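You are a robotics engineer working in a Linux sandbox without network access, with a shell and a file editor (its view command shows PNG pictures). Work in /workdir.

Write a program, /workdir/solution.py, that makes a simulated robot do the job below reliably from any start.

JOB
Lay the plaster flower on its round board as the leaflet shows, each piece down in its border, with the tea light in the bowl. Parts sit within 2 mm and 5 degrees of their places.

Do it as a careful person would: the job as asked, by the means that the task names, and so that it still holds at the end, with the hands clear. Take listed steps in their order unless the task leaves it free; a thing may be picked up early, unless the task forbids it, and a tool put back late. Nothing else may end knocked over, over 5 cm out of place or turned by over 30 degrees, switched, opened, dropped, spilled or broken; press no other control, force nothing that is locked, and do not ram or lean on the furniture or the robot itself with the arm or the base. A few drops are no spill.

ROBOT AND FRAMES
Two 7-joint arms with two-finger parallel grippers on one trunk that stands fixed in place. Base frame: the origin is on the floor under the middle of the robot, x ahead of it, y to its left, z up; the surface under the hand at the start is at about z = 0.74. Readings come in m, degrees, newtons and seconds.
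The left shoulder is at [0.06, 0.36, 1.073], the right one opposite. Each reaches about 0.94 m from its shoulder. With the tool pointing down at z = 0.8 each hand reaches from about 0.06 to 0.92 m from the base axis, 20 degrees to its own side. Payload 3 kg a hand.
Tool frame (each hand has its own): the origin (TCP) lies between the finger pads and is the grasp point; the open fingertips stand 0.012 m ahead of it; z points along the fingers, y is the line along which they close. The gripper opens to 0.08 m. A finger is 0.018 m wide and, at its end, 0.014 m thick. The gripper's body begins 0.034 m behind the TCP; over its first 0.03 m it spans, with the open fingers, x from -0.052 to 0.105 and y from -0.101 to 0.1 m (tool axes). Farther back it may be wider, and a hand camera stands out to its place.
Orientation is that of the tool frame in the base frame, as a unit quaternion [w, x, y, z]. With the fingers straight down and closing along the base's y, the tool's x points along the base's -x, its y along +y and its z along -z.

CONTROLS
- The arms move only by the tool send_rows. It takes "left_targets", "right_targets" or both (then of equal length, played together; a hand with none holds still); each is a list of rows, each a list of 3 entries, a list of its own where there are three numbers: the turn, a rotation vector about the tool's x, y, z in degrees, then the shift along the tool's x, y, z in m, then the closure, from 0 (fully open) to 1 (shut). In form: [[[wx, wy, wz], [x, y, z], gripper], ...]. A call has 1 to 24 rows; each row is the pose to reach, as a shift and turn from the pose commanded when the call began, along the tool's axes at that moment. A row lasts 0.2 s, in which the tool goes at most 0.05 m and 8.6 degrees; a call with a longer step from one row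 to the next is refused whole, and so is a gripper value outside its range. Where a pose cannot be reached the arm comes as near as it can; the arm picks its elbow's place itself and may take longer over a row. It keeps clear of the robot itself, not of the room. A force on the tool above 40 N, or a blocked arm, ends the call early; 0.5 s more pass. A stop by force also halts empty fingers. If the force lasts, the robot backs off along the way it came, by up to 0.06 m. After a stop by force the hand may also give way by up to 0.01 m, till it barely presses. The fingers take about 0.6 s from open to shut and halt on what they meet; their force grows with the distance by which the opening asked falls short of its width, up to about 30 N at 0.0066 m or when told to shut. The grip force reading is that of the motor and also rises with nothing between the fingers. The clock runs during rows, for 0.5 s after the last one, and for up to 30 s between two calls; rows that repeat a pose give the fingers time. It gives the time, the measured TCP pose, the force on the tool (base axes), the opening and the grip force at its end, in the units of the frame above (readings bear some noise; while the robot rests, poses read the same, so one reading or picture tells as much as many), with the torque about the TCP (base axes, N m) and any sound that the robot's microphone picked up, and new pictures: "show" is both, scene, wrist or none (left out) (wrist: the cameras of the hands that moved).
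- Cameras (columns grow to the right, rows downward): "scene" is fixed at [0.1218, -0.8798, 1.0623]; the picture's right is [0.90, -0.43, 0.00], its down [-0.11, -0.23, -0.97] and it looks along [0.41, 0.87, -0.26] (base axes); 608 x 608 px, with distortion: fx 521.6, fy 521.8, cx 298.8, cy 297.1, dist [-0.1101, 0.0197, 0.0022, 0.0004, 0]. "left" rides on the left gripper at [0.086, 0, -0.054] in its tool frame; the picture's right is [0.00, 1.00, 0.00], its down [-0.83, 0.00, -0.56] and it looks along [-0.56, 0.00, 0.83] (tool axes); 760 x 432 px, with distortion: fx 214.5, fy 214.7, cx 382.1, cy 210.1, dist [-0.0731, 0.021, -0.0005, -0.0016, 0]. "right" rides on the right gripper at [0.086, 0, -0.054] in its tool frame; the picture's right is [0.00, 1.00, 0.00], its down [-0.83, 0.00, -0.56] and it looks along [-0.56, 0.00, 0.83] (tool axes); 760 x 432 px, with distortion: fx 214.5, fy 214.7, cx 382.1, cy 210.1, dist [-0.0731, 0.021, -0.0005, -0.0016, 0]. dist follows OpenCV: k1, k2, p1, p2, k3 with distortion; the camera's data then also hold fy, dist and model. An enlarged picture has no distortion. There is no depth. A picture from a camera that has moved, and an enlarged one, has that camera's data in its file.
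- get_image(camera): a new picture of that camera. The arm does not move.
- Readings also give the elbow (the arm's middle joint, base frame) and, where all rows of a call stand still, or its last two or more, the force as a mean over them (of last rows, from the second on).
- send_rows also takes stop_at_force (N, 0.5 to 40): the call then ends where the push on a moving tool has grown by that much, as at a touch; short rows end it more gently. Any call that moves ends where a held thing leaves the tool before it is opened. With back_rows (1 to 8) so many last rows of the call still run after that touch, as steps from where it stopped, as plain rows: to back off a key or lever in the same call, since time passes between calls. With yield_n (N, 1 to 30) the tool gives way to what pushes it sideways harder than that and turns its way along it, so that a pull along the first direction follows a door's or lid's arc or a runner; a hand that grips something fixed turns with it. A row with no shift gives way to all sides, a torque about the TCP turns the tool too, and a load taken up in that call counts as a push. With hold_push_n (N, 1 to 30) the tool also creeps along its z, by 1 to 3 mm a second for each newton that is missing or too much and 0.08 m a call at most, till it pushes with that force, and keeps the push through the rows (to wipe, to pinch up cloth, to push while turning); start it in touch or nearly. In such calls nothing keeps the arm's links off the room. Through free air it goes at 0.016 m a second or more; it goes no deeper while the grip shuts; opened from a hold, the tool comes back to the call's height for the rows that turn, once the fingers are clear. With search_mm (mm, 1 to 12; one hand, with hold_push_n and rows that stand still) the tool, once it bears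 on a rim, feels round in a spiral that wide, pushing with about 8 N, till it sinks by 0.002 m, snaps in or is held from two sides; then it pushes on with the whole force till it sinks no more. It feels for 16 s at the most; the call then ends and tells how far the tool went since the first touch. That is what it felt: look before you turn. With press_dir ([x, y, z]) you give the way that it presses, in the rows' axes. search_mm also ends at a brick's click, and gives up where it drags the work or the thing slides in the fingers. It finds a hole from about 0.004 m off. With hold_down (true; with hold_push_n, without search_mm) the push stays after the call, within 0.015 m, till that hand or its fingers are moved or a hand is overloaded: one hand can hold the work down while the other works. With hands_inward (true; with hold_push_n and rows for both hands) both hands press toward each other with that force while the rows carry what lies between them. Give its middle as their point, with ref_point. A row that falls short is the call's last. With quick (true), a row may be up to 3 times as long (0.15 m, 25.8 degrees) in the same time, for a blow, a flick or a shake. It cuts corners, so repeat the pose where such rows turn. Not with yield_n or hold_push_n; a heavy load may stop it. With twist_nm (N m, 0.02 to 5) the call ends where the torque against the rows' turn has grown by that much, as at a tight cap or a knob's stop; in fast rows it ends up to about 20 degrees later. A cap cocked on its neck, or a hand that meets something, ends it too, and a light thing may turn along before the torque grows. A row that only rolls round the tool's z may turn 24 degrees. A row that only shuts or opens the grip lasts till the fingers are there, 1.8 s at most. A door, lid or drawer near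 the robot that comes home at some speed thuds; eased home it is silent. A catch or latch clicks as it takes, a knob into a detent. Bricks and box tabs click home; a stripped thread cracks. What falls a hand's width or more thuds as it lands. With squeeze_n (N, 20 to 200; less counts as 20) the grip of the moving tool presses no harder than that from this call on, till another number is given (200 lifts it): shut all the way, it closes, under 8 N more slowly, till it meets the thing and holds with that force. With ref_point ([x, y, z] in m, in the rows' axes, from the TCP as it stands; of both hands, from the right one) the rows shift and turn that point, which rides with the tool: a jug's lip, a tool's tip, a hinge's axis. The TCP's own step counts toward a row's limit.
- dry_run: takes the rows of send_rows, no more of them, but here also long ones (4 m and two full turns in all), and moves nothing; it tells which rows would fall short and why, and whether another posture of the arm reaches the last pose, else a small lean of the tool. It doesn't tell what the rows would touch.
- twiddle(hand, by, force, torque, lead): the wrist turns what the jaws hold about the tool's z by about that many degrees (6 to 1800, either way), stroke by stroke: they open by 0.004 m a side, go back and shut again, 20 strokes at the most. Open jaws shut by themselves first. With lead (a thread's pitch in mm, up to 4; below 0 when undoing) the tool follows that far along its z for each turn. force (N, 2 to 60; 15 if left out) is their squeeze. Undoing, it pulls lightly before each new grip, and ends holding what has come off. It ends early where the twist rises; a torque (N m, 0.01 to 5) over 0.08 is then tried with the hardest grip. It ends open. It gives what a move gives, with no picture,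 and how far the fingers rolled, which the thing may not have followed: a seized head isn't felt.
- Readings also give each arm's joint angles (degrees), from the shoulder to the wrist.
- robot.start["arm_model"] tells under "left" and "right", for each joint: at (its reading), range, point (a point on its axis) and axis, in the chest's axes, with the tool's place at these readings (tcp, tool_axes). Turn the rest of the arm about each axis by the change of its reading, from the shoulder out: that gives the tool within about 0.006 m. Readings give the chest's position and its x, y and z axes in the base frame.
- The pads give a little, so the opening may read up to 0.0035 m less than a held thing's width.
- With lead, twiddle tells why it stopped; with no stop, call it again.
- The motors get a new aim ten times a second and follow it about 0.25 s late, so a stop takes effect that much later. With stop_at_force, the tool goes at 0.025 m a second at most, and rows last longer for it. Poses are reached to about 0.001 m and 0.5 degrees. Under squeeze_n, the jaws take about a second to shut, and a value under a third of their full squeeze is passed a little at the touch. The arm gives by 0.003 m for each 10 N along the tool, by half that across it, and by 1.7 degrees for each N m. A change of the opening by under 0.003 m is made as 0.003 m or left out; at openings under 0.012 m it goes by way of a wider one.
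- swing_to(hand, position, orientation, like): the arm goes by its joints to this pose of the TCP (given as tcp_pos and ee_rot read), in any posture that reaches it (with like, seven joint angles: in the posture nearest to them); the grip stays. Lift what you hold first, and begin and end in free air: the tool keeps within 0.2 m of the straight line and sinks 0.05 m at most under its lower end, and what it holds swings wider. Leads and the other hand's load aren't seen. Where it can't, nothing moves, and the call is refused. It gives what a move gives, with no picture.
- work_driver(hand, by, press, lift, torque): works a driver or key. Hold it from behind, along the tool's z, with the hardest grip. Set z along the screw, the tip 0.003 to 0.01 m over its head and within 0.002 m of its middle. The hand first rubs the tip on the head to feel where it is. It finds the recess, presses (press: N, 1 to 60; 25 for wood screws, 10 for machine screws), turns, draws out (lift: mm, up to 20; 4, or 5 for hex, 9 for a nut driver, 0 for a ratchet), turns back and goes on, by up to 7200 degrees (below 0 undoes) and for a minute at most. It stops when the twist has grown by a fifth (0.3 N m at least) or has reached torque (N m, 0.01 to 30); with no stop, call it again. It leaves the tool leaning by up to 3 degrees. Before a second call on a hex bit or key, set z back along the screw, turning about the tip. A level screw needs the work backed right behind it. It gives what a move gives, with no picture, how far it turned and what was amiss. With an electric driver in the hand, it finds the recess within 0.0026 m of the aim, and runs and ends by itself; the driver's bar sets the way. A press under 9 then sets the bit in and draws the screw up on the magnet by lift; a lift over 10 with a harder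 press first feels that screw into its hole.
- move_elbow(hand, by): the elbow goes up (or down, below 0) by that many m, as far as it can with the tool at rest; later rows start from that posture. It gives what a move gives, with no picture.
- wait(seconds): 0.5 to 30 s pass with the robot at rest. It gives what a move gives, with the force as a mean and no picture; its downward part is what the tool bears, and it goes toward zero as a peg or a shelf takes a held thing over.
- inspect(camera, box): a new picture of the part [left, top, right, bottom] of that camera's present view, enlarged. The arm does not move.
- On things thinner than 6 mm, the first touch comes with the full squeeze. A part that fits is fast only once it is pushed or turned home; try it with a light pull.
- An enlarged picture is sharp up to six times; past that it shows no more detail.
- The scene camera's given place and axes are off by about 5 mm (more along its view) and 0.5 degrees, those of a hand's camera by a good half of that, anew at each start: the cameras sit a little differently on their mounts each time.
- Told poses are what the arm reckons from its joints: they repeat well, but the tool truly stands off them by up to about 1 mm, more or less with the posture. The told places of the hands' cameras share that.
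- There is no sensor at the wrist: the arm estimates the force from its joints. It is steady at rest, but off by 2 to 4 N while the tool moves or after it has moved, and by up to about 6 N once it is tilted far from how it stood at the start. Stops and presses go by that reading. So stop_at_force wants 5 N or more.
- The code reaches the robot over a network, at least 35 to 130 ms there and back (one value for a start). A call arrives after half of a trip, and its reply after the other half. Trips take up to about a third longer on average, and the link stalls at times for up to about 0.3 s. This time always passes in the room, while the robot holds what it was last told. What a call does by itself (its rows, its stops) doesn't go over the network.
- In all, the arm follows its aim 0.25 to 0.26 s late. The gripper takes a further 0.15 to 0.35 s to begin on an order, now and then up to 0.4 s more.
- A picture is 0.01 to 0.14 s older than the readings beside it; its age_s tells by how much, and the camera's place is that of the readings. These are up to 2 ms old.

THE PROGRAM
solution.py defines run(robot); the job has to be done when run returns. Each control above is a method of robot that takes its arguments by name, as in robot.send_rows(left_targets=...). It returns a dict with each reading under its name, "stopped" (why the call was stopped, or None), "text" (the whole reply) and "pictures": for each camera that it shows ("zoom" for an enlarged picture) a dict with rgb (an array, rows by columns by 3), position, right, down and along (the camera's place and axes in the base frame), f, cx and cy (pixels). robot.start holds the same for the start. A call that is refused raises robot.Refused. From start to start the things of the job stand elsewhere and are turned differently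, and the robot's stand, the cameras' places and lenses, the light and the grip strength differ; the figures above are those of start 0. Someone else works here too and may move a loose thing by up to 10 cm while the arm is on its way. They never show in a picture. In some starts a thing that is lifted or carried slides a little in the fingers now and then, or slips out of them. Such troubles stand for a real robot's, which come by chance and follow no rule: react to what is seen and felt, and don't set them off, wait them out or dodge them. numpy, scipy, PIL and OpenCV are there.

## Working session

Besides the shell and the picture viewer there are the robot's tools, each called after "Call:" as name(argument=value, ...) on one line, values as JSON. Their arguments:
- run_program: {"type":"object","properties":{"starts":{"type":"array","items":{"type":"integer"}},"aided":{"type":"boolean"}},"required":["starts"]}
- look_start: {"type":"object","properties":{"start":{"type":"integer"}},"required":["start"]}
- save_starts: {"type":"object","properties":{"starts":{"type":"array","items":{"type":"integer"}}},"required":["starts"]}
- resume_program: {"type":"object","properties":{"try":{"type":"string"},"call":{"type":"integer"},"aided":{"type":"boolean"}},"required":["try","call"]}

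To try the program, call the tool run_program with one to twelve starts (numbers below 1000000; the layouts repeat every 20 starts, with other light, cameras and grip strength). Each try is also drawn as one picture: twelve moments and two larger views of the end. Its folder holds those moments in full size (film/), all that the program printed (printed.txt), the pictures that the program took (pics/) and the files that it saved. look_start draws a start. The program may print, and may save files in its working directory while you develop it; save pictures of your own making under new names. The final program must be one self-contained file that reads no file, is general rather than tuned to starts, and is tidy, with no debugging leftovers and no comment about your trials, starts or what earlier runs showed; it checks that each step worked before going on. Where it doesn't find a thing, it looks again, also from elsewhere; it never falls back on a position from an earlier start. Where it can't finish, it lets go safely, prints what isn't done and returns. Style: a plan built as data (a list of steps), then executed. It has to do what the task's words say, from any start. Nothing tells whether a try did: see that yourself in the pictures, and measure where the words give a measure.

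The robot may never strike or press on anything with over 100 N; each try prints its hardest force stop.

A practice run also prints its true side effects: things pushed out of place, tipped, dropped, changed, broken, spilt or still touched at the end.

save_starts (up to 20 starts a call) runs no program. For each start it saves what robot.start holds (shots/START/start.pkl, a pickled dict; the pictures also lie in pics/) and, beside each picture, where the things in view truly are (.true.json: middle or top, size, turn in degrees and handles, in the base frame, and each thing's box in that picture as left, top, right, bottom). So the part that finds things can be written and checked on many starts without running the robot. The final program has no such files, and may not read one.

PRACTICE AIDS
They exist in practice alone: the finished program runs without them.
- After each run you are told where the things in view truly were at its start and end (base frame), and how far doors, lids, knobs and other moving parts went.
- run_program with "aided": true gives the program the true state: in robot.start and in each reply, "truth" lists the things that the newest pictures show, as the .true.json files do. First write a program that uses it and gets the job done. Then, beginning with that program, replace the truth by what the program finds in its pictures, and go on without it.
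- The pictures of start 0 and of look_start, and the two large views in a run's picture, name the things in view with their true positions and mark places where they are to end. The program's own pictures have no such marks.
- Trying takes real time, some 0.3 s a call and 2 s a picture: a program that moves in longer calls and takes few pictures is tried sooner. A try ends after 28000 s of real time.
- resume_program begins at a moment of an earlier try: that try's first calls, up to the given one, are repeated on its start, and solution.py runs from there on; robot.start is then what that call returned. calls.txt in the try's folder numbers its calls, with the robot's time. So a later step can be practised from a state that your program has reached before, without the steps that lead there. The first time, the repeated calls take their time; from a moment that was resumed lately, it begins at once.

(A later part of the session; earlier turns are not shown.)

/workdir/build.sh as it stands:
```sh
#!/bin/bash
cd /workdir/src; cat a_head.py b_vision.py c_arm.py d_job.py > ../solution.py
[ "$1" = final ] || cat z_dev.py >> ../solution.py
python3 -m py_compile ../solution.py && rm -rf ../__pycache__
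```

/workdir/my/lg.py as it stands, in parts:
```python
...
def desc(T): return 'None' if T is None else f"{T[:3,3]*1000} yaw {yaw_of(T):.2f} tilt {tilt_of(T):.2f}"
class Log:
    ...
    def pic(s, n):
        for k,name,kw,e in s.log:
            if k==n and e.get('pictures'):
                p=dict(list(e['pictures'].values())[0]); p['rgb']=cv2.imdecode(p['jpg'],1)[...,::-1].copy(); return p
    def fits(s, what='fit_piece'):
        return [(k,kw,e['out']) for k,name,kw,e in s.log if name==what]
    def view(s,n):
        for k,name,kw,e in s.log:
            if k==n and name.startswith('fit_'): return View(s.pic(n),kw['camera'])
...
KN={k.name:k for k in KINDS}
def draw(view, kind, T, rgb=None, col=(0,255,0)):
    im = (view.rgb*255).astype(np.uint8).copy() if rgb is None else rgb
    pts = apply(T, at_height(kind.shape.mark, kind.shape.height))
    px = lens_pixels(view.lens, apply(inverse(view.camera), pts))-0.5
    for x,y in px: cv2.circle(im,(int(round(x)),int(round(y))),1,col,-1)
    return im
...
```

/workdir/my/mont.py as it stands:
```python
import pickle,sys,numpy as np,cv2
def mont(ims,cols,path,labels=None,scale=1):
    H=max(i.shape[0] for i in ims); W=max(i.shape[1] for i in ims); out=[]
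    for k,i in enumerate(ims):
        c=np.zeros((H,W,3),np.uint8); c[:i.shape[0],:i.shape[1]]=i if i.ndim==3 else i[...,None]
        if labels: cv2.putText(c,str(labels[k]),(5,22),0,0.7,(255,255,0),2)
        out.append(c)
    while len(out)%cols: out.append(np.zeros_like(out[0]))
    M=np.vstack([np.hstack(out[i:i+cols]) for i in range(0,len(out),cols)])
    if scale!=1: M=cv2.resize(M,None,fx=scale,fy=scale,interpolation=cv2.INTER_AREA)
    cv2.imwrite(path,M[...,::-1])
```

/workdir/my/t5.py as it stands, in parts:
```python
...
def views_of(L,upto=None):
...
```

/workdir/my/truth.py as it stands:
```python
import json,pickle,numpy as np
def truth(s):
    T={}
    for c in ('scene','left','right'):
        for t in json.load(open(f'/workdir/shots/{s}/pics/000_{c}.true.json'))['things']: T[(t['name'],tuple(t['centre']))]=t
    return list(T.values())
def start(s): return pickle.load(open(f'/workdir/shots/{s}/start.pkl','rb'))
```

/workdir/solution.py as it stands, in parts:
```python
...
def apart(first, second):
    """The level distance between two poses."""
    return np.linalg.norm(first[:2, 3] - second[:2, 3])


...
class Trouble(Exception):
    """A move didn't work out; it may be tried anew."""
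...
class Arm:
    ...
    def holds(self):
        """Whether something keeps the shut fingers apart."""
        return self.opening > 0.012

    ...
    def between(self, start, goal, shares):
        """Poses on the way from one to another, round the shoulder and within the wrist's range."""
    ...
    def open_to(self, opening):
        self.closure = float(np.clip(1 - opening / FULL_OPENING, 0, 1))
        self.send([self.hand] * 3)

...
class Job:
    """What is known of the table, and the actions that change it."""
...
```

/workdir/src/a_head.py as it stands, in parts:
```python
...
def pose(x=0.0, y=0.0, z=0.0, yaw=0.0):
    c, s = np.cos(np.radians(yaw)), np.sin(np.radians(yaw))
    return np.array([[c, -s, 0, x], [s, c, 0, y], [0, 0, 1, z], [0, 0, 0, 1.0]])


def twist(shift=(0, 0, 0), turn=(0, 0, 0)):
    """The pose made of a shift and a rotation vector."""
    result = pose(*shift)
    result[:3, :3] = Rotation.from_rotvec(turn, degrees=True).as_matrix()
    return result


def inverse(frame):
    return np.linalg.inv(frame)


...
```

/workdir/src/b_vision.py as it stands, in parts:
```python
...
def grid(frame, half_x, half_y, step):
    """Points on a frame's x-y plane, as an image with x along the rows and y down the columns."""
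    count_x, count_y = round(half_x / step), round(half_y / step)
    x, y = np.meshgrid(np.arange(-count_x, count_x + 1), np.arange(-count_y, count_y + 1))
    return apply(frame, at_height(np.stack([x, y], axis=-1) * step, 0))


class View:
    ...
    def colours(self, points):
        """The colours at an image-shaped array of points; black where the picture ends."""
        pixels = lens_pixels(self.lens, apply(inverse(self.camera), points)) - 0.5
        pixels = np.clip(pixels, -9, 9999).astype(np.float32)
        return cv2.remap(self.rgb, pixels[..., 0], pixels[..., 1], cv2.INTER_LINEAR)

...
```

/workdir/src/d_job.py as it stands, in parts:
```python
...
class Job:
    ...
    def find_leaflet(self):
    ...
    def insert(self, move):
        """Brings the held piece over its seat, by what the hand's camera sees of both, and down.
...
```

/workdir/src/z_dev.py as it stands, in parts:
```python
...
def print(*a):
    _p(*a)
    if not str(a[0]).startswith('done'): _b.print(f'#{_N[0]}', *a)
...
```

View /workdir/runs/010_start57/film.png

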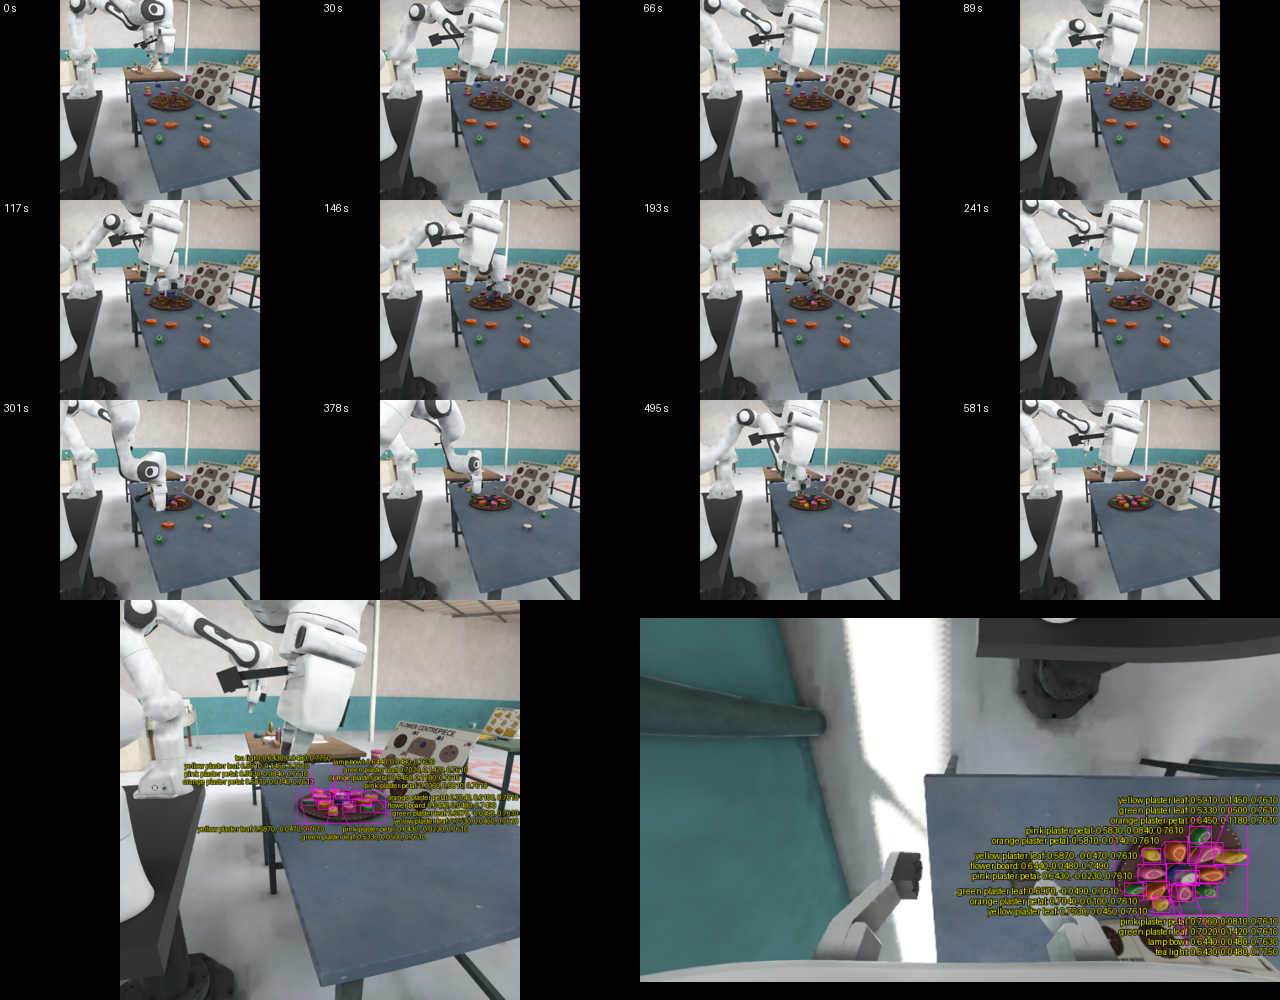

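```bash
cd /workdir && cat > my/t11.py <<'E'
import sys; sys.path.insert(0,'/workdir/my')
from t5 import *
seen={}
for d in sorted(glob.glob('/workdir/runs/00[4-9]_*'))+sorted(glob.glob('/workdir/runs/01*')):
    run=os.path.basename(d); s=int(run.split('start')[1])%20
    if s in seen or not os.path.exists(d+'/log.pkl'): continue
    L=Log(run); V,board=views_of(L); T=lg.find_leaflet(V,board)
    F=T@twist(turn=(0,-60,0))@pose(x=0.155)@pose(yaw=-90)@twist(turn=(180,0,0))
    best=None
    for v in V[2:4]:
        v.rgb=v.full.astype(np.float32)/255; c=v.colours(grid(F,0.215,0.158,0.001)); 
        sc=(c.max(2)>0.02).mean()-0.3*abs((inverse(T)@v.camera)[1,3])
        if best is None or sc>best[0]: best=(sc,c)
    c=best[1]; seen[s]=(np.clip(c/np.percentile(c,90)*0.9,0,1)*255).astype(np.uint8)
print(sorted(seen))
mont([seen[s] for s in sorted(seen)],5,'/workdir/my/m.png',sorted(seen),0.9)
E
python3 my/t11.py
```

```text
[0, 1, 2, 3, 4, 5, 6, 7, 8, 9, 10, 11, 12, 13, 14, 15, 16, 17, 18, 19]
```

View /workdir/my/m.png

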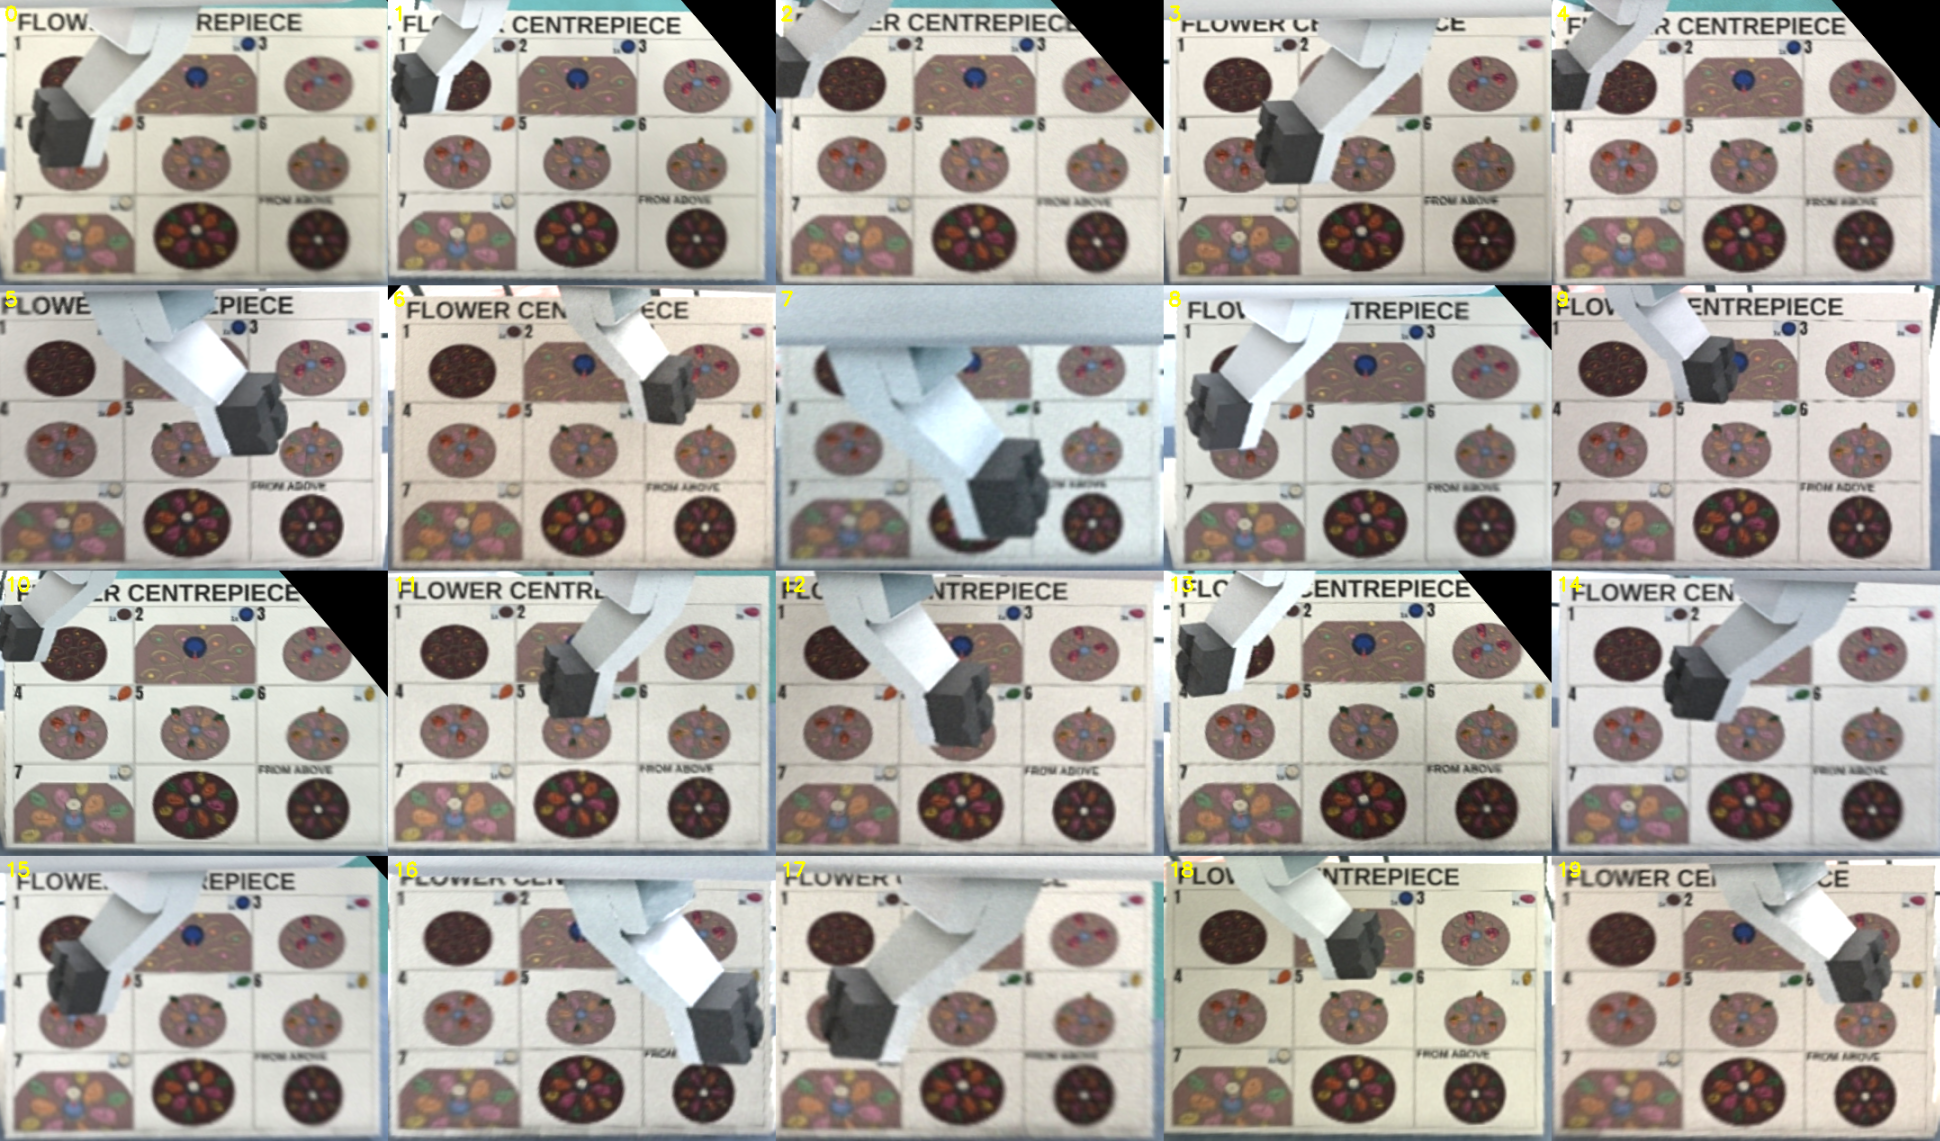

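```bash
cd /workdir && cat > my/exp2.py <<'E'

_rng = None; _travel = Job.travel; _drops = [0]
def _dropping(self, arm, goal, pace=0.04):
    global _rng
    if _rng is None: _rng = np.random.default_rng(int(abs(self.arms[0].lens['f']) * 1000) + SEED)
    if self.holding and self.holding.place and arm.holds() and apart(arm.hand, goal) > 0.1 and apart(goal, self.board) < 0.15 and _rng.random() < 0.4 and _drops[0] < 8:
        _drops[0] += 1
        share = _rng.uniform(0.6, 0.97)
        _travel(self, arm, arm.between(arm.hand, goal, [share])[0], pace)
        at = inverse(self.board) @ arm.hand
        print(f'DROP {self.holding.piece.kind.name} at r={np.hypot(*at[:2,3])*1000:.0f}')
        arm.open_to(arm.opening + 0.012)
        raise Trouble('forced drop')
    _travel(self, arm, goal, pace)
Job.travel = _dropping
SEED = 0
E
./build.sh && cat my/exp2.py >> solution.py
```

```text
(no output)
```

Call:
run_program(starts=[20,23,25,28])

```text
start 20: the program ran to its end; ended at 508 s after 318 calls; force stops 0; side effects: none; picture: runs/011_start20/film.png
truly, at the start (base frame, m): flower board middle [0.541, -0.016, 0.749], turned -93.0 degrees; pink plaster petal middle [0.469, 0.254, 0.749], turned -9.0 degrees; orange plaster petal middle [0.689, -0.3, 0.749], turned 77.0 degrees; pink plaster petal middle [0.582, 0.348, 0.749], turned 80.0 degrees; orange plaster petal middle [0.424, -0.293, 0.749], turned -168.0 degrees; pink plaster petal middle [0.671, 0.23, 0.749], turned 142.0 degrees; orange plaster petal middle [0.392, -0.387, 0.749], turned 83.0 degrees; green plaster leaf middle [0.349, -0.17, 0.749], turned 109.0 degrees; yellow plaster leaf middle [0.347, 0.206, 0.749], turned 80.0 degrees; green plaster leaf middle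 [0.484, -0.377, 0.749], turned -82.0 degrees; yellow plaster leaf middle [0.591, 0.219, 0.749], turned 29.0 degrees; green plaster leaf middle [0.66, -0.385, 0.749], turned 17.0 degrees; yellow plaster leaf middle [0.445, 0.348, 0.749], turned -166.0 degrees; lamp bowl middle [0.713, 0.443, 0.751], turned 150.0 degrees; tea light middle [0.58, -0.29, 0.749], turned 2.0 degrees; leaflet middle [0.845, 0.037, 0.873], turned -93.0 degrees
truly, at the end (base frame, m): flower board middle [0.541, -0.016, 0.749], turned -93.0 degrees; pink plaster petal middle [0.538, -0.087, 0.761], turned -93.0 degrees; orange plaster petal middle [0.601, -0.054, 0.761], turned -33.0 degrees; pink plaster petal middle [0.604, 0.017, 0.761], turned 27.0 degrees; orange plaster petal middle [0.478, -0.049, 0.761], turned -152.0 degrees; pink plaster petal middle [0.481, 0.022, 0.761], turned 147.0 degrees; orange plaster petal middle [0.544, 0.054, 0.761], turned 87.0 degrees; green plaster leaf middle [0.502, -0.12, 0.766], turned 70.0 degrees; yellow plaster leaf middle [0.347, 0.206, 0.749], turned 80.0 degrees; green plaster leaf middle [0.484, -0.377, 0.749], turned -82.0 degrees; yellow plaster leaf middle [0.591, 0.219, 0.749], turned 29.0 degrees; green plaster leaf middle [0.6, 0.076, 0.761], turned 57.0 degrees; yellow plaster leaf middle [0.445, 0.348, 0.749], turned -166.0 degrees; lamp bowl middle [0.541, -0.016, 0.763], turned 92.0 degrees; tea light middle [0.58, -0.29, 0.749], turned 2.0 degrees
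#62 DROP lamp bowl at r=176
#63 trying again: forced drop
#137 DROP pink petal at r=96
#138 trying again: forced drop
#253 DROP green leaf at r=122
#254 trying again: forced drop
#260 trying again: no hand can get at the green leaf
#263 trying again: no hand can get at the green leaf
#266 trying again: no hand can get at the green leaf
#269 trying again: no hand can get at the green leaf
#272 trying again: no hand can get at the green leaf
#275 trying again: no hand can get at the green leaf
#278 trying again: no hand can get at the green leaf
#281 trying again: no hand can get at the green leaf
#284 trying again: no hand can get at the green leaf
#287 trying again: no hand can get at the green leaf
#290 trying again: no hand can get at the green leaf
#293 trying again: no hand can get at the green leaf
#296 trying again: no hand can get at the green leaf
#299 trying again: no hand can get at the green leaf
#302 trying again: no hand can get at the green leaf
#305 trying again: no hand can get at the green leaf
#308 trying again: no hand can get at the green leaf
#311 trying again: no hand can get at the green leaf
#314 trying again: no hand can get at the green leaf
#317 trying again: no hand can get at the green leaf
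#318 not done: lay the green leaves; lay the yellow leaves; put the tea light in the bowl

start 23: the program ran to its end; ended at 1949 s after 1279 calls; force stops 0; side effects: none; picture: runs/011_start23/film.png
truly, at the start (base frame, m): flower board middle [0.538, 0.067, 0.749], turned 85.0 degrees; pink plaster petal middle [0.372, 0.285, 0.749], turned 2.0 degrees; orange plaster petal middle [0.702, -0.278, 0.749], turned -101.0 degrees; pink plaster petal middle [0.531, 0.39, 0.749], turned -72.0 degrees; orange plaster petal middle [0.48, -0.142, 0.749], turned 166.0 degrees; pink plaster petal middle [0.572, 0.302, 0.749], turned -37.0 degrees; orange plaster petal middle [0.551, -0.254, 0.749], turned -5.0 degrees; green plaster leaf middle [0.337, -0.024, 0.749], turned -96.0 degrees; yellow plaster leaf middle [0.595, 0.45, 0.749], turned -101.0 degrees; green plaster leaf middle [0.445, -0.28, 0.749], turned 121.0 degrees; yellow plaster leaf middle [0.413, 0.383, 0.749], turned 119.0 degrees; green plaster leaf middle [0.707, -0.165, 0.749], turned -149.0 degrees; yellow plaster leaf middle [0.53, 0.523, 0.749], turned 1.0 degrees; lamp bowl middle [0.704, 0.298, 0.751], turned 30.0 degrees; tea light middle [0.621, -0.404, 0.749], turned 72.0 degrees
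truly, at the end (base frame, m): flower board middle [0.538, 0.067, 0.749], turned 85.0 degrees; pink plaster petal middle [0.545, 0.137, 0.761], turned 84.0 degrees; orange plaster petal middle [0.531, -0.004, 0.761], turned -95.0 degrees; pink plaster petal middle [0.474, 0.038, 0.761], turned -155.0 degrees; orange plaster petal middle [0.48, 0.107, 0.761], turned 145.0 degrees; pink plaster petal middle [0.596, 0.025, 0.761], turned -35.0 degrees; orange plaster petal middle [0.603, 0.096, 0.761], turned 25.0 degrees; green plaster leaf middle [0.493, 0.167, 0.761], turned -65.0 degrees; yellow plaster leaf middle [0.574, 0.246, 0.754], turned -158.0 degrees; green plaster leaf middle [0.647, 0.057, 0.761], turned 174.0 degrees; yellow plaster leaf middle [0.584, -0.033, 0.761], turned 114.0 degrees; green plaster leaf middle [0.474, -0.023, 0.761], turned -125.0 degrees; yellow plaster leaf middle [0.708, 0.173, 0.754], turned -98.0 degrees; lamp bowl middle [0.539, 0.067, 0.763], turned 16.0 degrees
#64 DROP lamp bowl at r=98
#65 trying again: forced drop
#159 DROP orange petal at r=123
#160 trying again: forced drop
#209 trying again: the orange petal isn't where it was
#284 DROP green leaf at r=177
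#285 trying again: forced drop
#313 DROP green leaf at r=17
#314 trying again: forced drop
#350 DROP yellow leaf at r=126
#351 trying again: forced drop
#365 DROP yellow leaf at r=211
#366 trying again: forced drop
#380 DROP yellow leaf at r=137
#381 trying again: forced drop
#494 trying again: the yellow leaf lies otherwise than it did
#538 trying again: the yellow leaf isn't where it was
#585 trying again: the yellow leaf isn't where it was
#632 trying again: the yellow leaf isn't where it was
#679 trying again: the yellow leaf isn't where it was
#726 trying again: the yellow leaf isn't where it was
#769 trying again: no yellow leaf is to be seen
#817 trying again: the yellow leaf isn't where it was
#864 trying again: the yellow leaf isn't where it was
#910 trying again: the yellow leaf isn't where it was
#953 trying again: no yellow leaf is to be seen
#1000 trying again: the yellow leaf isn't where it was
#1047 trying again: the yellow leaf isn't where it was
#1094 trying again: the yellow leaf isn't where it was
#1141 trying again: the yellow leaf isn't where it was
#1187 trying again: the yellow leaf isn't where it was
#1233 trying again: the yellow leaf isn't where it was
#1278 trying again: the yellow leaf isn't where it was
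#1279 not done: lay the yellow leaves; put the tea light in the bowl

start 25: the program ran to its end; ended at 1580 s after 878 calls; force stops 0; side effects: none; picture: runs/011_start25/film.png
truly, at the start (base frame, m): flower board middle [0.545, -0.065, 0.749], turned -89.0 degrees; pink plaster petal middle [0.456, 0.18, 0.749], turned 130.0 degrees; orange plaster petal middle [0.442, -0.505, 0.749], turned -159.0 degrees; pink plaster petal middle [0.533, 0.308, 0.749], turned 63.0 degrees; orange plaster petal middle [0.635, -0.298, 0.749], turned -29.0 degrees; pink plaster petal middle [0.592, 0.408, 0.749], turned 55.0 degrees; orange plaster petal middle [0.539, -0.33, 0.749], turned 53.0 degrees; green plaster leaf middle [0.709, -0.424, 0.749], turned 137.0 degrees; yellow plaster leaf middle [0.361, 0.218, 0.749], turned 124.0 degrees; green plaster leaf middle [0.522, -0.409, 0.749], turned 56.0 degrees; yellow plaster leaf middle [0.351, -0.021, 0.749], turned -67.0 degrees; green plaster leaf middle [0.618, -0.472, 0.749], turned -110.0 degrees; yellow plaster leaf middle [0.541, 0.161, 0.749], turned -58.0 degrees; lamp bowl middle [0.636, 0.237, 0.751], turned 59.0 degrees; tea light middle [0.381, -0.359, 0.749], turned -160.0 degrees; leaflet middle [0.858, -0.114, 0.873], turned -94.0 degrees
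truly, at the end (base frame, m): flower board middle [0.545, -0.065, 0.749], turned -89.0 degrees; pink plaster petal middle [0.483, -0.03, 0.761], turned 150.0 degrees; orange plaster petal middle [0.442, -0.505, 0.749], turned -159.0 degrees; pink plaster petal middle [0.605, -0.029, 0.761], turned 31.0 degrees; orange plaster petal middle [0.635, -0.298, 0.749], turned -29.0 degrees; pink plaster petal middle [0.634, 0.075, 0.757], turned -48.0 degrees; orange plaster petal middle [0.539, -0.33, 0.749], turned 53.0 degrees; green plaster leaf middle [0.709, -0.424, 0.749], turned 137.0 degrees; yellow plaster leaf middle [0.361, 0.218, 0.749], turned 124.0 degrees; green plaster leaf middle [0.522, -0.409, 0.749], turned 56.0 degrees; yellow plaster leaf middle [0.351, -0.021, 0.749], turned -67.0 degrees; green plaster leaf middle [0.618, -0.472, 0.749], turned -110.0 degrees; yellow plaster leaf middle [0.541, 0.161, 0.749], turned -58.0 degrees; lamp bowl middle [0.544, -0.064, 0.763], turned 31.0 degrees; tea light middle [0.381, -0.359, 0.749], turned -160.0 degrees
#60 DROP lamp bowl at r=117
#61 trying again: forced drop
#137 DROP pink petal at r=135
#138 trying again: forced drop
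#179 trying again: no pink petal is to be seen
#218 trying again: no pink petal is to be seen
#257 trying again: no pink petal is to be seen
#296 trying again: no pink petal is to be seen
#333 trying again: no pink petal is to be seen
#372 trying again: no pink petal is to be seen
#411 trying again: no pink petal is to be seen
#450 trying again: no pink petal is to be seen
#489 trying again: no pink petal is to be seen
#528 trying again: no pink petal is to be seen
#566 trying again: no pink petal is to be seen
#605 trying again: no pink petal is to be seen
#644 trying again: no pink petal is to be seen
#683 trying again: no pink petal is to be seen
#721 trying again: no pink petal is to be seen
#759 trying again: no pink petal is to be seen
#798 trying again: no pink petal is to be seen
#837 trying again: no pink petal is to be seen
#876 trying again: no pink petal is to be seen
#878 not done: lay the pink petals; lay the orange petals; lay the green leaves; lay the yellow leaves; put the tea light in the bowl

start 28: the program ran to its end; ended at 553 s after 332 calls; force stops 0; side effects: none; picture: runs/011_start28/film.png
truly, at the start (base frame, m): flower board middle [0.525, -0.05, 0.749], turned -90.0 degrees; pink plaster petal middle [0.425, 0.145, 0.749], turned 23.0 degrees; orange plaster petal middle [0.616, -0.308, 0.749], turned 35.0 degrees; pink plaster petal middle [0.371, 0.354, 0.749], turned 9.0 degrees; orange plaster petal middle [0.395, -0.309, 0.749], turned -31.0 degrees; pink plaster petal middle [0.516, 0.158, 0.749], turned -34.0 degrees; orange plaster petal middle [0.397, -0.235, 0.749], turned -170.0 degrees; green plaster leaf middle [0.54, -0.277, 0.749], turned 178.0 degrees; yellow plaster leaf middle [0.502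, 0.415, 0.749], turned -115.0 degrees; green plaster leaf middle [0.399, -0.383, 0.749], turned -30.0 degrees; yellow plaster leaf middle [0.582, 0.243, 0.749], turned 123.0 degrees; green plaster leaf middle [0.508, -0.5, 0.749], turned -132.0 degrees; yellow plaster leaf middle [0.515, 0.333, 0.749], turned -15.0 degrees; lamp bowl middle [0.602, 0.323, 0.751], turned 114.0 degrees; tea light middle [0.723, -0.419, 0.749], turned 159.0 degrees; leaflet middle [0.818, 0.015, 0.873], turned -95.0 degrees
truly, at the end (base frame, m): flower board middle [0.525, -0.05, 0.749], turned -90.0 degrees; pink plaster petal middle [0.463, -0.014, 0.761], turned 150.0 degrees; orange plaster petal middle [0.525, 0.02, 0.761], turned 90.0 degrees; pink plaster petal middle [0.586, -0.015, 0.761], turned 30.0 degrees; orange plaster petal middle [0.587, -0.085, 0.761], turned -30.0 degrees; pink plaster petal middle [0.525, -0.121, 0.761], turned -90.0 degrees; orange plaster petal middle [0.464, -0.086, 0.761], turned -150.0 degrees; green plaster leaf middle [0.57, -0.11, 0.771], turned -164.0 degrees; yellow plaster leaf middle [0.502, 0.415, 0.749], turned -115.0 degrees; green plaster leaf middle [0.414, -0.05, 0.761], turned 0.0 degrees; yellow plaster leaf middle [0.582, 0.243, 0.749], turned 123.0 degrees; green plaster leaf middle [0.58, -0.146, 0.761], turned -59.0 degrees; yellow plaster leaf middle [0.515, 0.333, 0.749], turned -15.0 degrees; lamp bowl middle [0.525, -0.05, 0.763], turned 91.0 degrees; tea light middle [0.723, -0.419, 0.749], turned 159.0 degrees
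#59 DROP lamp bowl at r=145
#60 trying again: forced drop
#134 DROP pink petal at r=118
#135 trying again: forced drop
#270 DROP green leaf at r=77
#271 trying again: forced drop
#277 trying again: no hand can get at the green leaf
#280 trying again: no hand can get at the green leaf
#283 trying again: no hand can get at the green leaf
#286 trying again: no hand can get at the green leaf
#289 trying again: no hand can get at the green leaf
#292 trying again: no hand can get at the green leaf
#295 trying again: no hand can get at the green leaf
#298 trying again: no hand can get at the green leaf
#301 trying again: no hand can get at the green leaf
#304 trying again: no hand can get at the green leaf
#307 trying again: no hand can get at the green leaf
#310 trying again: no hand can get at the green leaf
#313 trying again: no hand can get at the green leaf
#316 trying again: no hand can get at the green leaf
#319 trying again: no hand can get at the green leaf
#322 trying again: no hand can get at the green leaf
#325 trying again: no hand can get at the green leaf
#328 trying again: no hand can get at the green leaf
#331 trying again: no hand can get at the green leaf
#332 not done: lay the green leaves; lay the yellow leaves; put the tea light in the bowl
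```

```bash
cd /workdir && cat > my/t12.py <<'E'
import sys; sys.path.insert(0,'/workdir/my')
from lg import *
ims=[];lab=[]
for run,lo,hi,n in (('011_start20',256,260,2),('011_start28',273,277,2),('011_start23',490,540,6),('011_start25',139,150,2)):
    L=Log(run); c=0
    for k,kw,out in L.fits():
        if lo<=k<=hi and c<n and (run!='011_start23' or out is not None or k in(538,) or c>=3):
            v=L.view(k); ims.append(draw(v,KN[kw['kind']],out) if out is not None else L.pic(k)['rgb']); lab.append(f'{run[4:]} {k}'); print(run,k,kw['kind'],desc(out)); c+=1
mont(ims,4,'/workdir/my/m.png',lab,0.6)
E
python3 my/t12.py
```

```text
011_start20 260 green leaf [ 498.99 -118.41  757.11] yaw 69.65 tilt 22.50
011_start28 277 green leaf [ 572.82 -120.69  760.98] yaw 16.09 tilt 23.62
011_start23 494 yellow leaf [696.71 177.14 736.37] yaw -73.85 tilt 14.65
011_start23 497 yellow leaf [696.78 184.6  734.57] yaw -46.92 tilt 40.70
011_start23 538 yellow leaf None
011_start25 144 pink petal None
```

View /workdir/my/m.png

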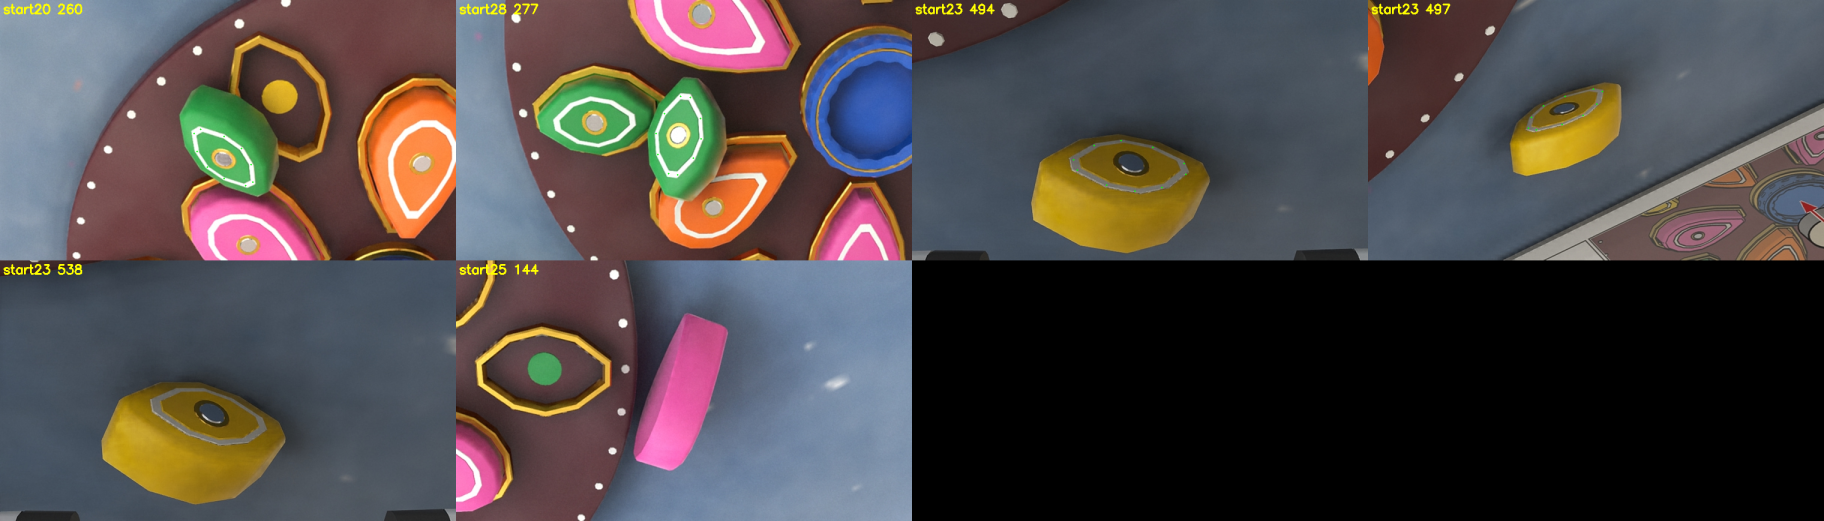

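```bash
cd /workdir; ls; cat build.sh; wc -l src/*.py; cat src/a_head.py
```

```text
build.sh
my
pics
runs
shots
solution.py
src
src_v1
start0
#!/bin/bash
cd /workdir/src; cat a_head.py b_vision.py c_arm.py d_job.py > ../solution.py
[ "$1" = final ] || cat z_dev.py >> ../solution.py
python3 -m py_compile ../solution.py && rm -rf ../__pycache__
  197 src/a_head.py
  360 src/b_vision.py
  219 src/c_arm.py
  600 src/d_job.py
   61 src/z_dev.py
 1437 total
"""Lay the plaster flower on its board in the leaflet's order, with the tea light in the bowl.

The hand cameras are calibrated on the dots of the board. Each piece is found, taken by its
upper half and carried over its border. There the piece and the board are measured with the same
camera, so that neither the camera's mount nor the arm's own error counts. The piece is then
lowered, let go and checked.

Lengths are in metres, angles in degrees, poses are 4 x 4 matrices in the base frame. A piece's
frame lies in the middle of its underside, the board's in the middle of its upper face.
"""
from collections import Counter
from dataclasses import dataclass
from functools import partial
from itertools import product

import cv2
import numpy as np
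from scipy.ndimage import gaussian_filter1d
from scipy.optimize import least_squares, linear_sum_assignment
from scipy.spatial.transform import Rotation


# ---------------------------------------------------------------- geometry

def pose(x=0.0, y=0.0, z=0.0, yaw=0.0):
    c, s = np.cos(np.radians(yaw)), np.sin(np.radians(yaw))
    return np.array([[c, -s, 0, x], [s, c, 0, y], [0, 0, 1, z], [0, 0, 0, 1.0]])


def twist(shift=(0, 0, 0), turn=(0, 0, 0)):
    """The pose made of a shift and a rotation vector."""
    result = pose(*shift)
    result[:3, :3] = Rotation.from_rotvec(turn, degrees=True).as_matrix()
    return result


def inverse(frame):
    return np.linalg.inv(frame)


def apply(frame, points):
    return points @ frame[:3, :3].T + frame[:3, 3]


def turn_of(frame):
    return Rotation.from_matrix(frame[:3, :3]).as_rotvec(degrees=True)


def yaw_of(frame):
    return np.degrees(np.arctan2(frame[1, 0], frame[0, 0]))


def tilt_of(frame):
    return np.degrees(np.arccos(np.clip(frame[2, 2], -1, 1)))


def wrap(angle, period=360):
    return (angle + period / 2) % period - period / 2


def levelled(frame, z):
    return pose(frame[0, 3], frame[1, 3], z, yaw_of(frame))


def raised(frame, by):
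    return pose(z=by) @ frame


def apart(first, second):
    """The level distance between two poses."""
    return np.linalg.norm(first[:2, 3] - second[:2, 3])


def at_height(points, z):
    return np.concatenate([points, np.full(points.shape[:-1] + (1,), z)], axis=-1)


def circle(radius, count, phase=0.0):
    angles = np.radians(phase + np.arange(count) * 360 / count)
    return radius * np.c_[np.cos(angles), np.sin(angles)]


def mirrored(half_mm):
    """A closed, anticlockwise outline from its upper half in millimetres."""
    half = np.array(half_mm) / 1000
    return np.r_[half, half[::-1] * [1, -1]]


def edge_normals(outline):
    edges = np.roll(outline, -1, axis=0) - outline
    return np.c_[edges[:, 1], -edges[:, 0]] / np.linalg.norm(edges, axis=1)[:, None]


def outside(outline, points):
    """How far points lie outside a convex outline; below zero within it."""
    normals = edge_normals(outline)
    return (points[..., :2] @ normals.T - (outline * normals).sum(1)).max(-1)


def box_points(xs, ys, zs):
    return np.array(list(product(xs, ys, zs)), float)


def disc(radius):
    size = 2 * int(round(radius)) + 1
    return cv2.getStructuringElement(cv2.MORPH_ELLIPSE, (size, size))


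# ---------------------------------------------------------------- the kit and the plan

TABLE_Z = 0.74
BOARD_RADIUS = 0.148
BOARD_Z = TABLE_Z + 0.012
BORDER_HEIGHT = 0.006
LEAFLET_WIDTH, LEAFLET_DEPTH, LEAFLET_HEIGHT, LEAFLET_LEAN = 0.42, 0.2, 0.265, 30


@dataclass(frozen=True, eq=False)
class Shape:
    outline: np.ndarray     # seen from above
    height: float
    mark: np.ndarray        # the middle of the line drawn on its top, or its rim's outer edge
    mark_width: object      # that line's or rim's width: per edge, or the same all round
    period: int             # the turn after which it looks the same; 0 if it is round
    widest_at: float        # where along its length the fingers take it
    tip_height: float       # how far over its underside the fingertips stay
    sinks: float            # how deep it sits in its seat
    squeeze: float = 200    # the hardest grip that it bears, in newtons


def plaster(half_mm, period, widest_at):
    """A plaster piece: its white line runs between 0.6 and 0.7 times its outline."""
    outline = mirrored(half_mm)
    widths = 0.1 * (outline * edge_normals(outline)).sum(1)
    return Shape(outline, 0.0181, 0.65 * outline, widths, period, widest_at, 0.008, BORDER_HEIGHT)


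PETAL = plaster([(25.6, 4.1), (20.1, 12.1), (12.2, 17.1), (3, 19), (-8, 17.2), (-22, 11.5),
                 (-36, 3)], 360, 0.002)
LEAF = plaster([(23, 3), (12, 11.5), (0.01, 14.5), (-0.01, 14.5), (-12, 11.5), (-23, 3)], 180, 0.0)
BOWL = Shape(circle(0.027, 24), 0.022, circle(0.0235, 48), 0.001, 0, 0.0, 0.010, BORDER_HEIGHT)
CANDLE = Shape(circle(0.019, 24), 0.0174, circle(0.019, 48), 0.00055, 0, 0.0, 0.0102, 0.008,
               squeeze=20)


@dataclass(frozen=True, eq=False)
class Kind:
    name: str
    shape: Shape
    hues: tuple             # None for a white thing
    saturation: float       # the least for a coloured thing, the most for a white one
    contrast: tuple         # the mix of red, green and blue in which its mark stands out bright


LAMP_BOWL = Kind("lamp bowl", BOWL, (205, 245), 0.5, (1, 1, -1.2))
PINK_PETAL = Kind("pink petal", PETAL, (305, 355), 0.28, (-0.5, 1, 0))
ORANGE_PETAL = Kind("orange petal", PETAL, (6, 31), 0.42, (-0.7, 0, 1))
GREEN_LEAF = Kind("green leaf", LEAF, (85, 165), 0.2, (1, -0.2, 0))
YELLOW_LEAF = Kind("yellow leaf", LEAF, (34, 62), 0.42, (-0.7, 0, 1))
TEA_LIGHT = Kind("tea light", CANDLE, None, 0.32, (1, 0, 0))
KINDS = (LAMP_BOWL, PINK_PETAL, ORANGE_PETAL, GREEN_LEAF, YELLOW_LEAF, TEA_LIGHT)


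@dataclass(frozen=True, eq=False)
class Place:
    kind: Kind
    seat: np.ndarray        # in the board's frame, or in the frame of the piece that it lies in
    within: object = None   # the place of that piece


def ring_of(kind, radius, first):
    return [Place(kind, pose(yaw=first + turn) @ pose(x=radius)) for turn in (0, 120, 240)]


MIDDLE = Place(LAMP_BOWL, pose())

# The leaflet's steps 2 to 7; its step 1 is the bare board.
PLAN = [
    ("set the bowl in the middle", [MIDDLE]),
    ("lay the pink petals", ring_of(PINK_PETAL, 0.076, 30)),
    ("lay the orange petals", ring_of(ORANGE_PETAL, 0.076, 90)),
    ("lay the green leaves", ring_of(GREEN_LEAF, 0.110, 60)),
    ("lay the yellow leaves", ring_of(YELLOW_LEAF, 0.110, 0)),
    ("put the tea light in the bowl", [Place(TEA_LIGHT, pose(z=0.014), MIDDLE)]),
]
PLACES = [place for _, places in PLAN for place in places]

# The board has a coloured dot in each border, and white dots round its edge.
DOTTED = [place for place in PLACES if place.kind.shape.period]
COLOUR_DOTS = np.array([place.seat[:3, 3] for place in DOTTED])
WHITE_DOTS = at_height(circle(0.143, 48), 0)
COLOUR_DOT_RADIUS, WHITE_DOT_RADIUS = 0.007, 0.0018


class Trouble(Exception):
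    """A move didn't work out; it may be tried anew."""
```

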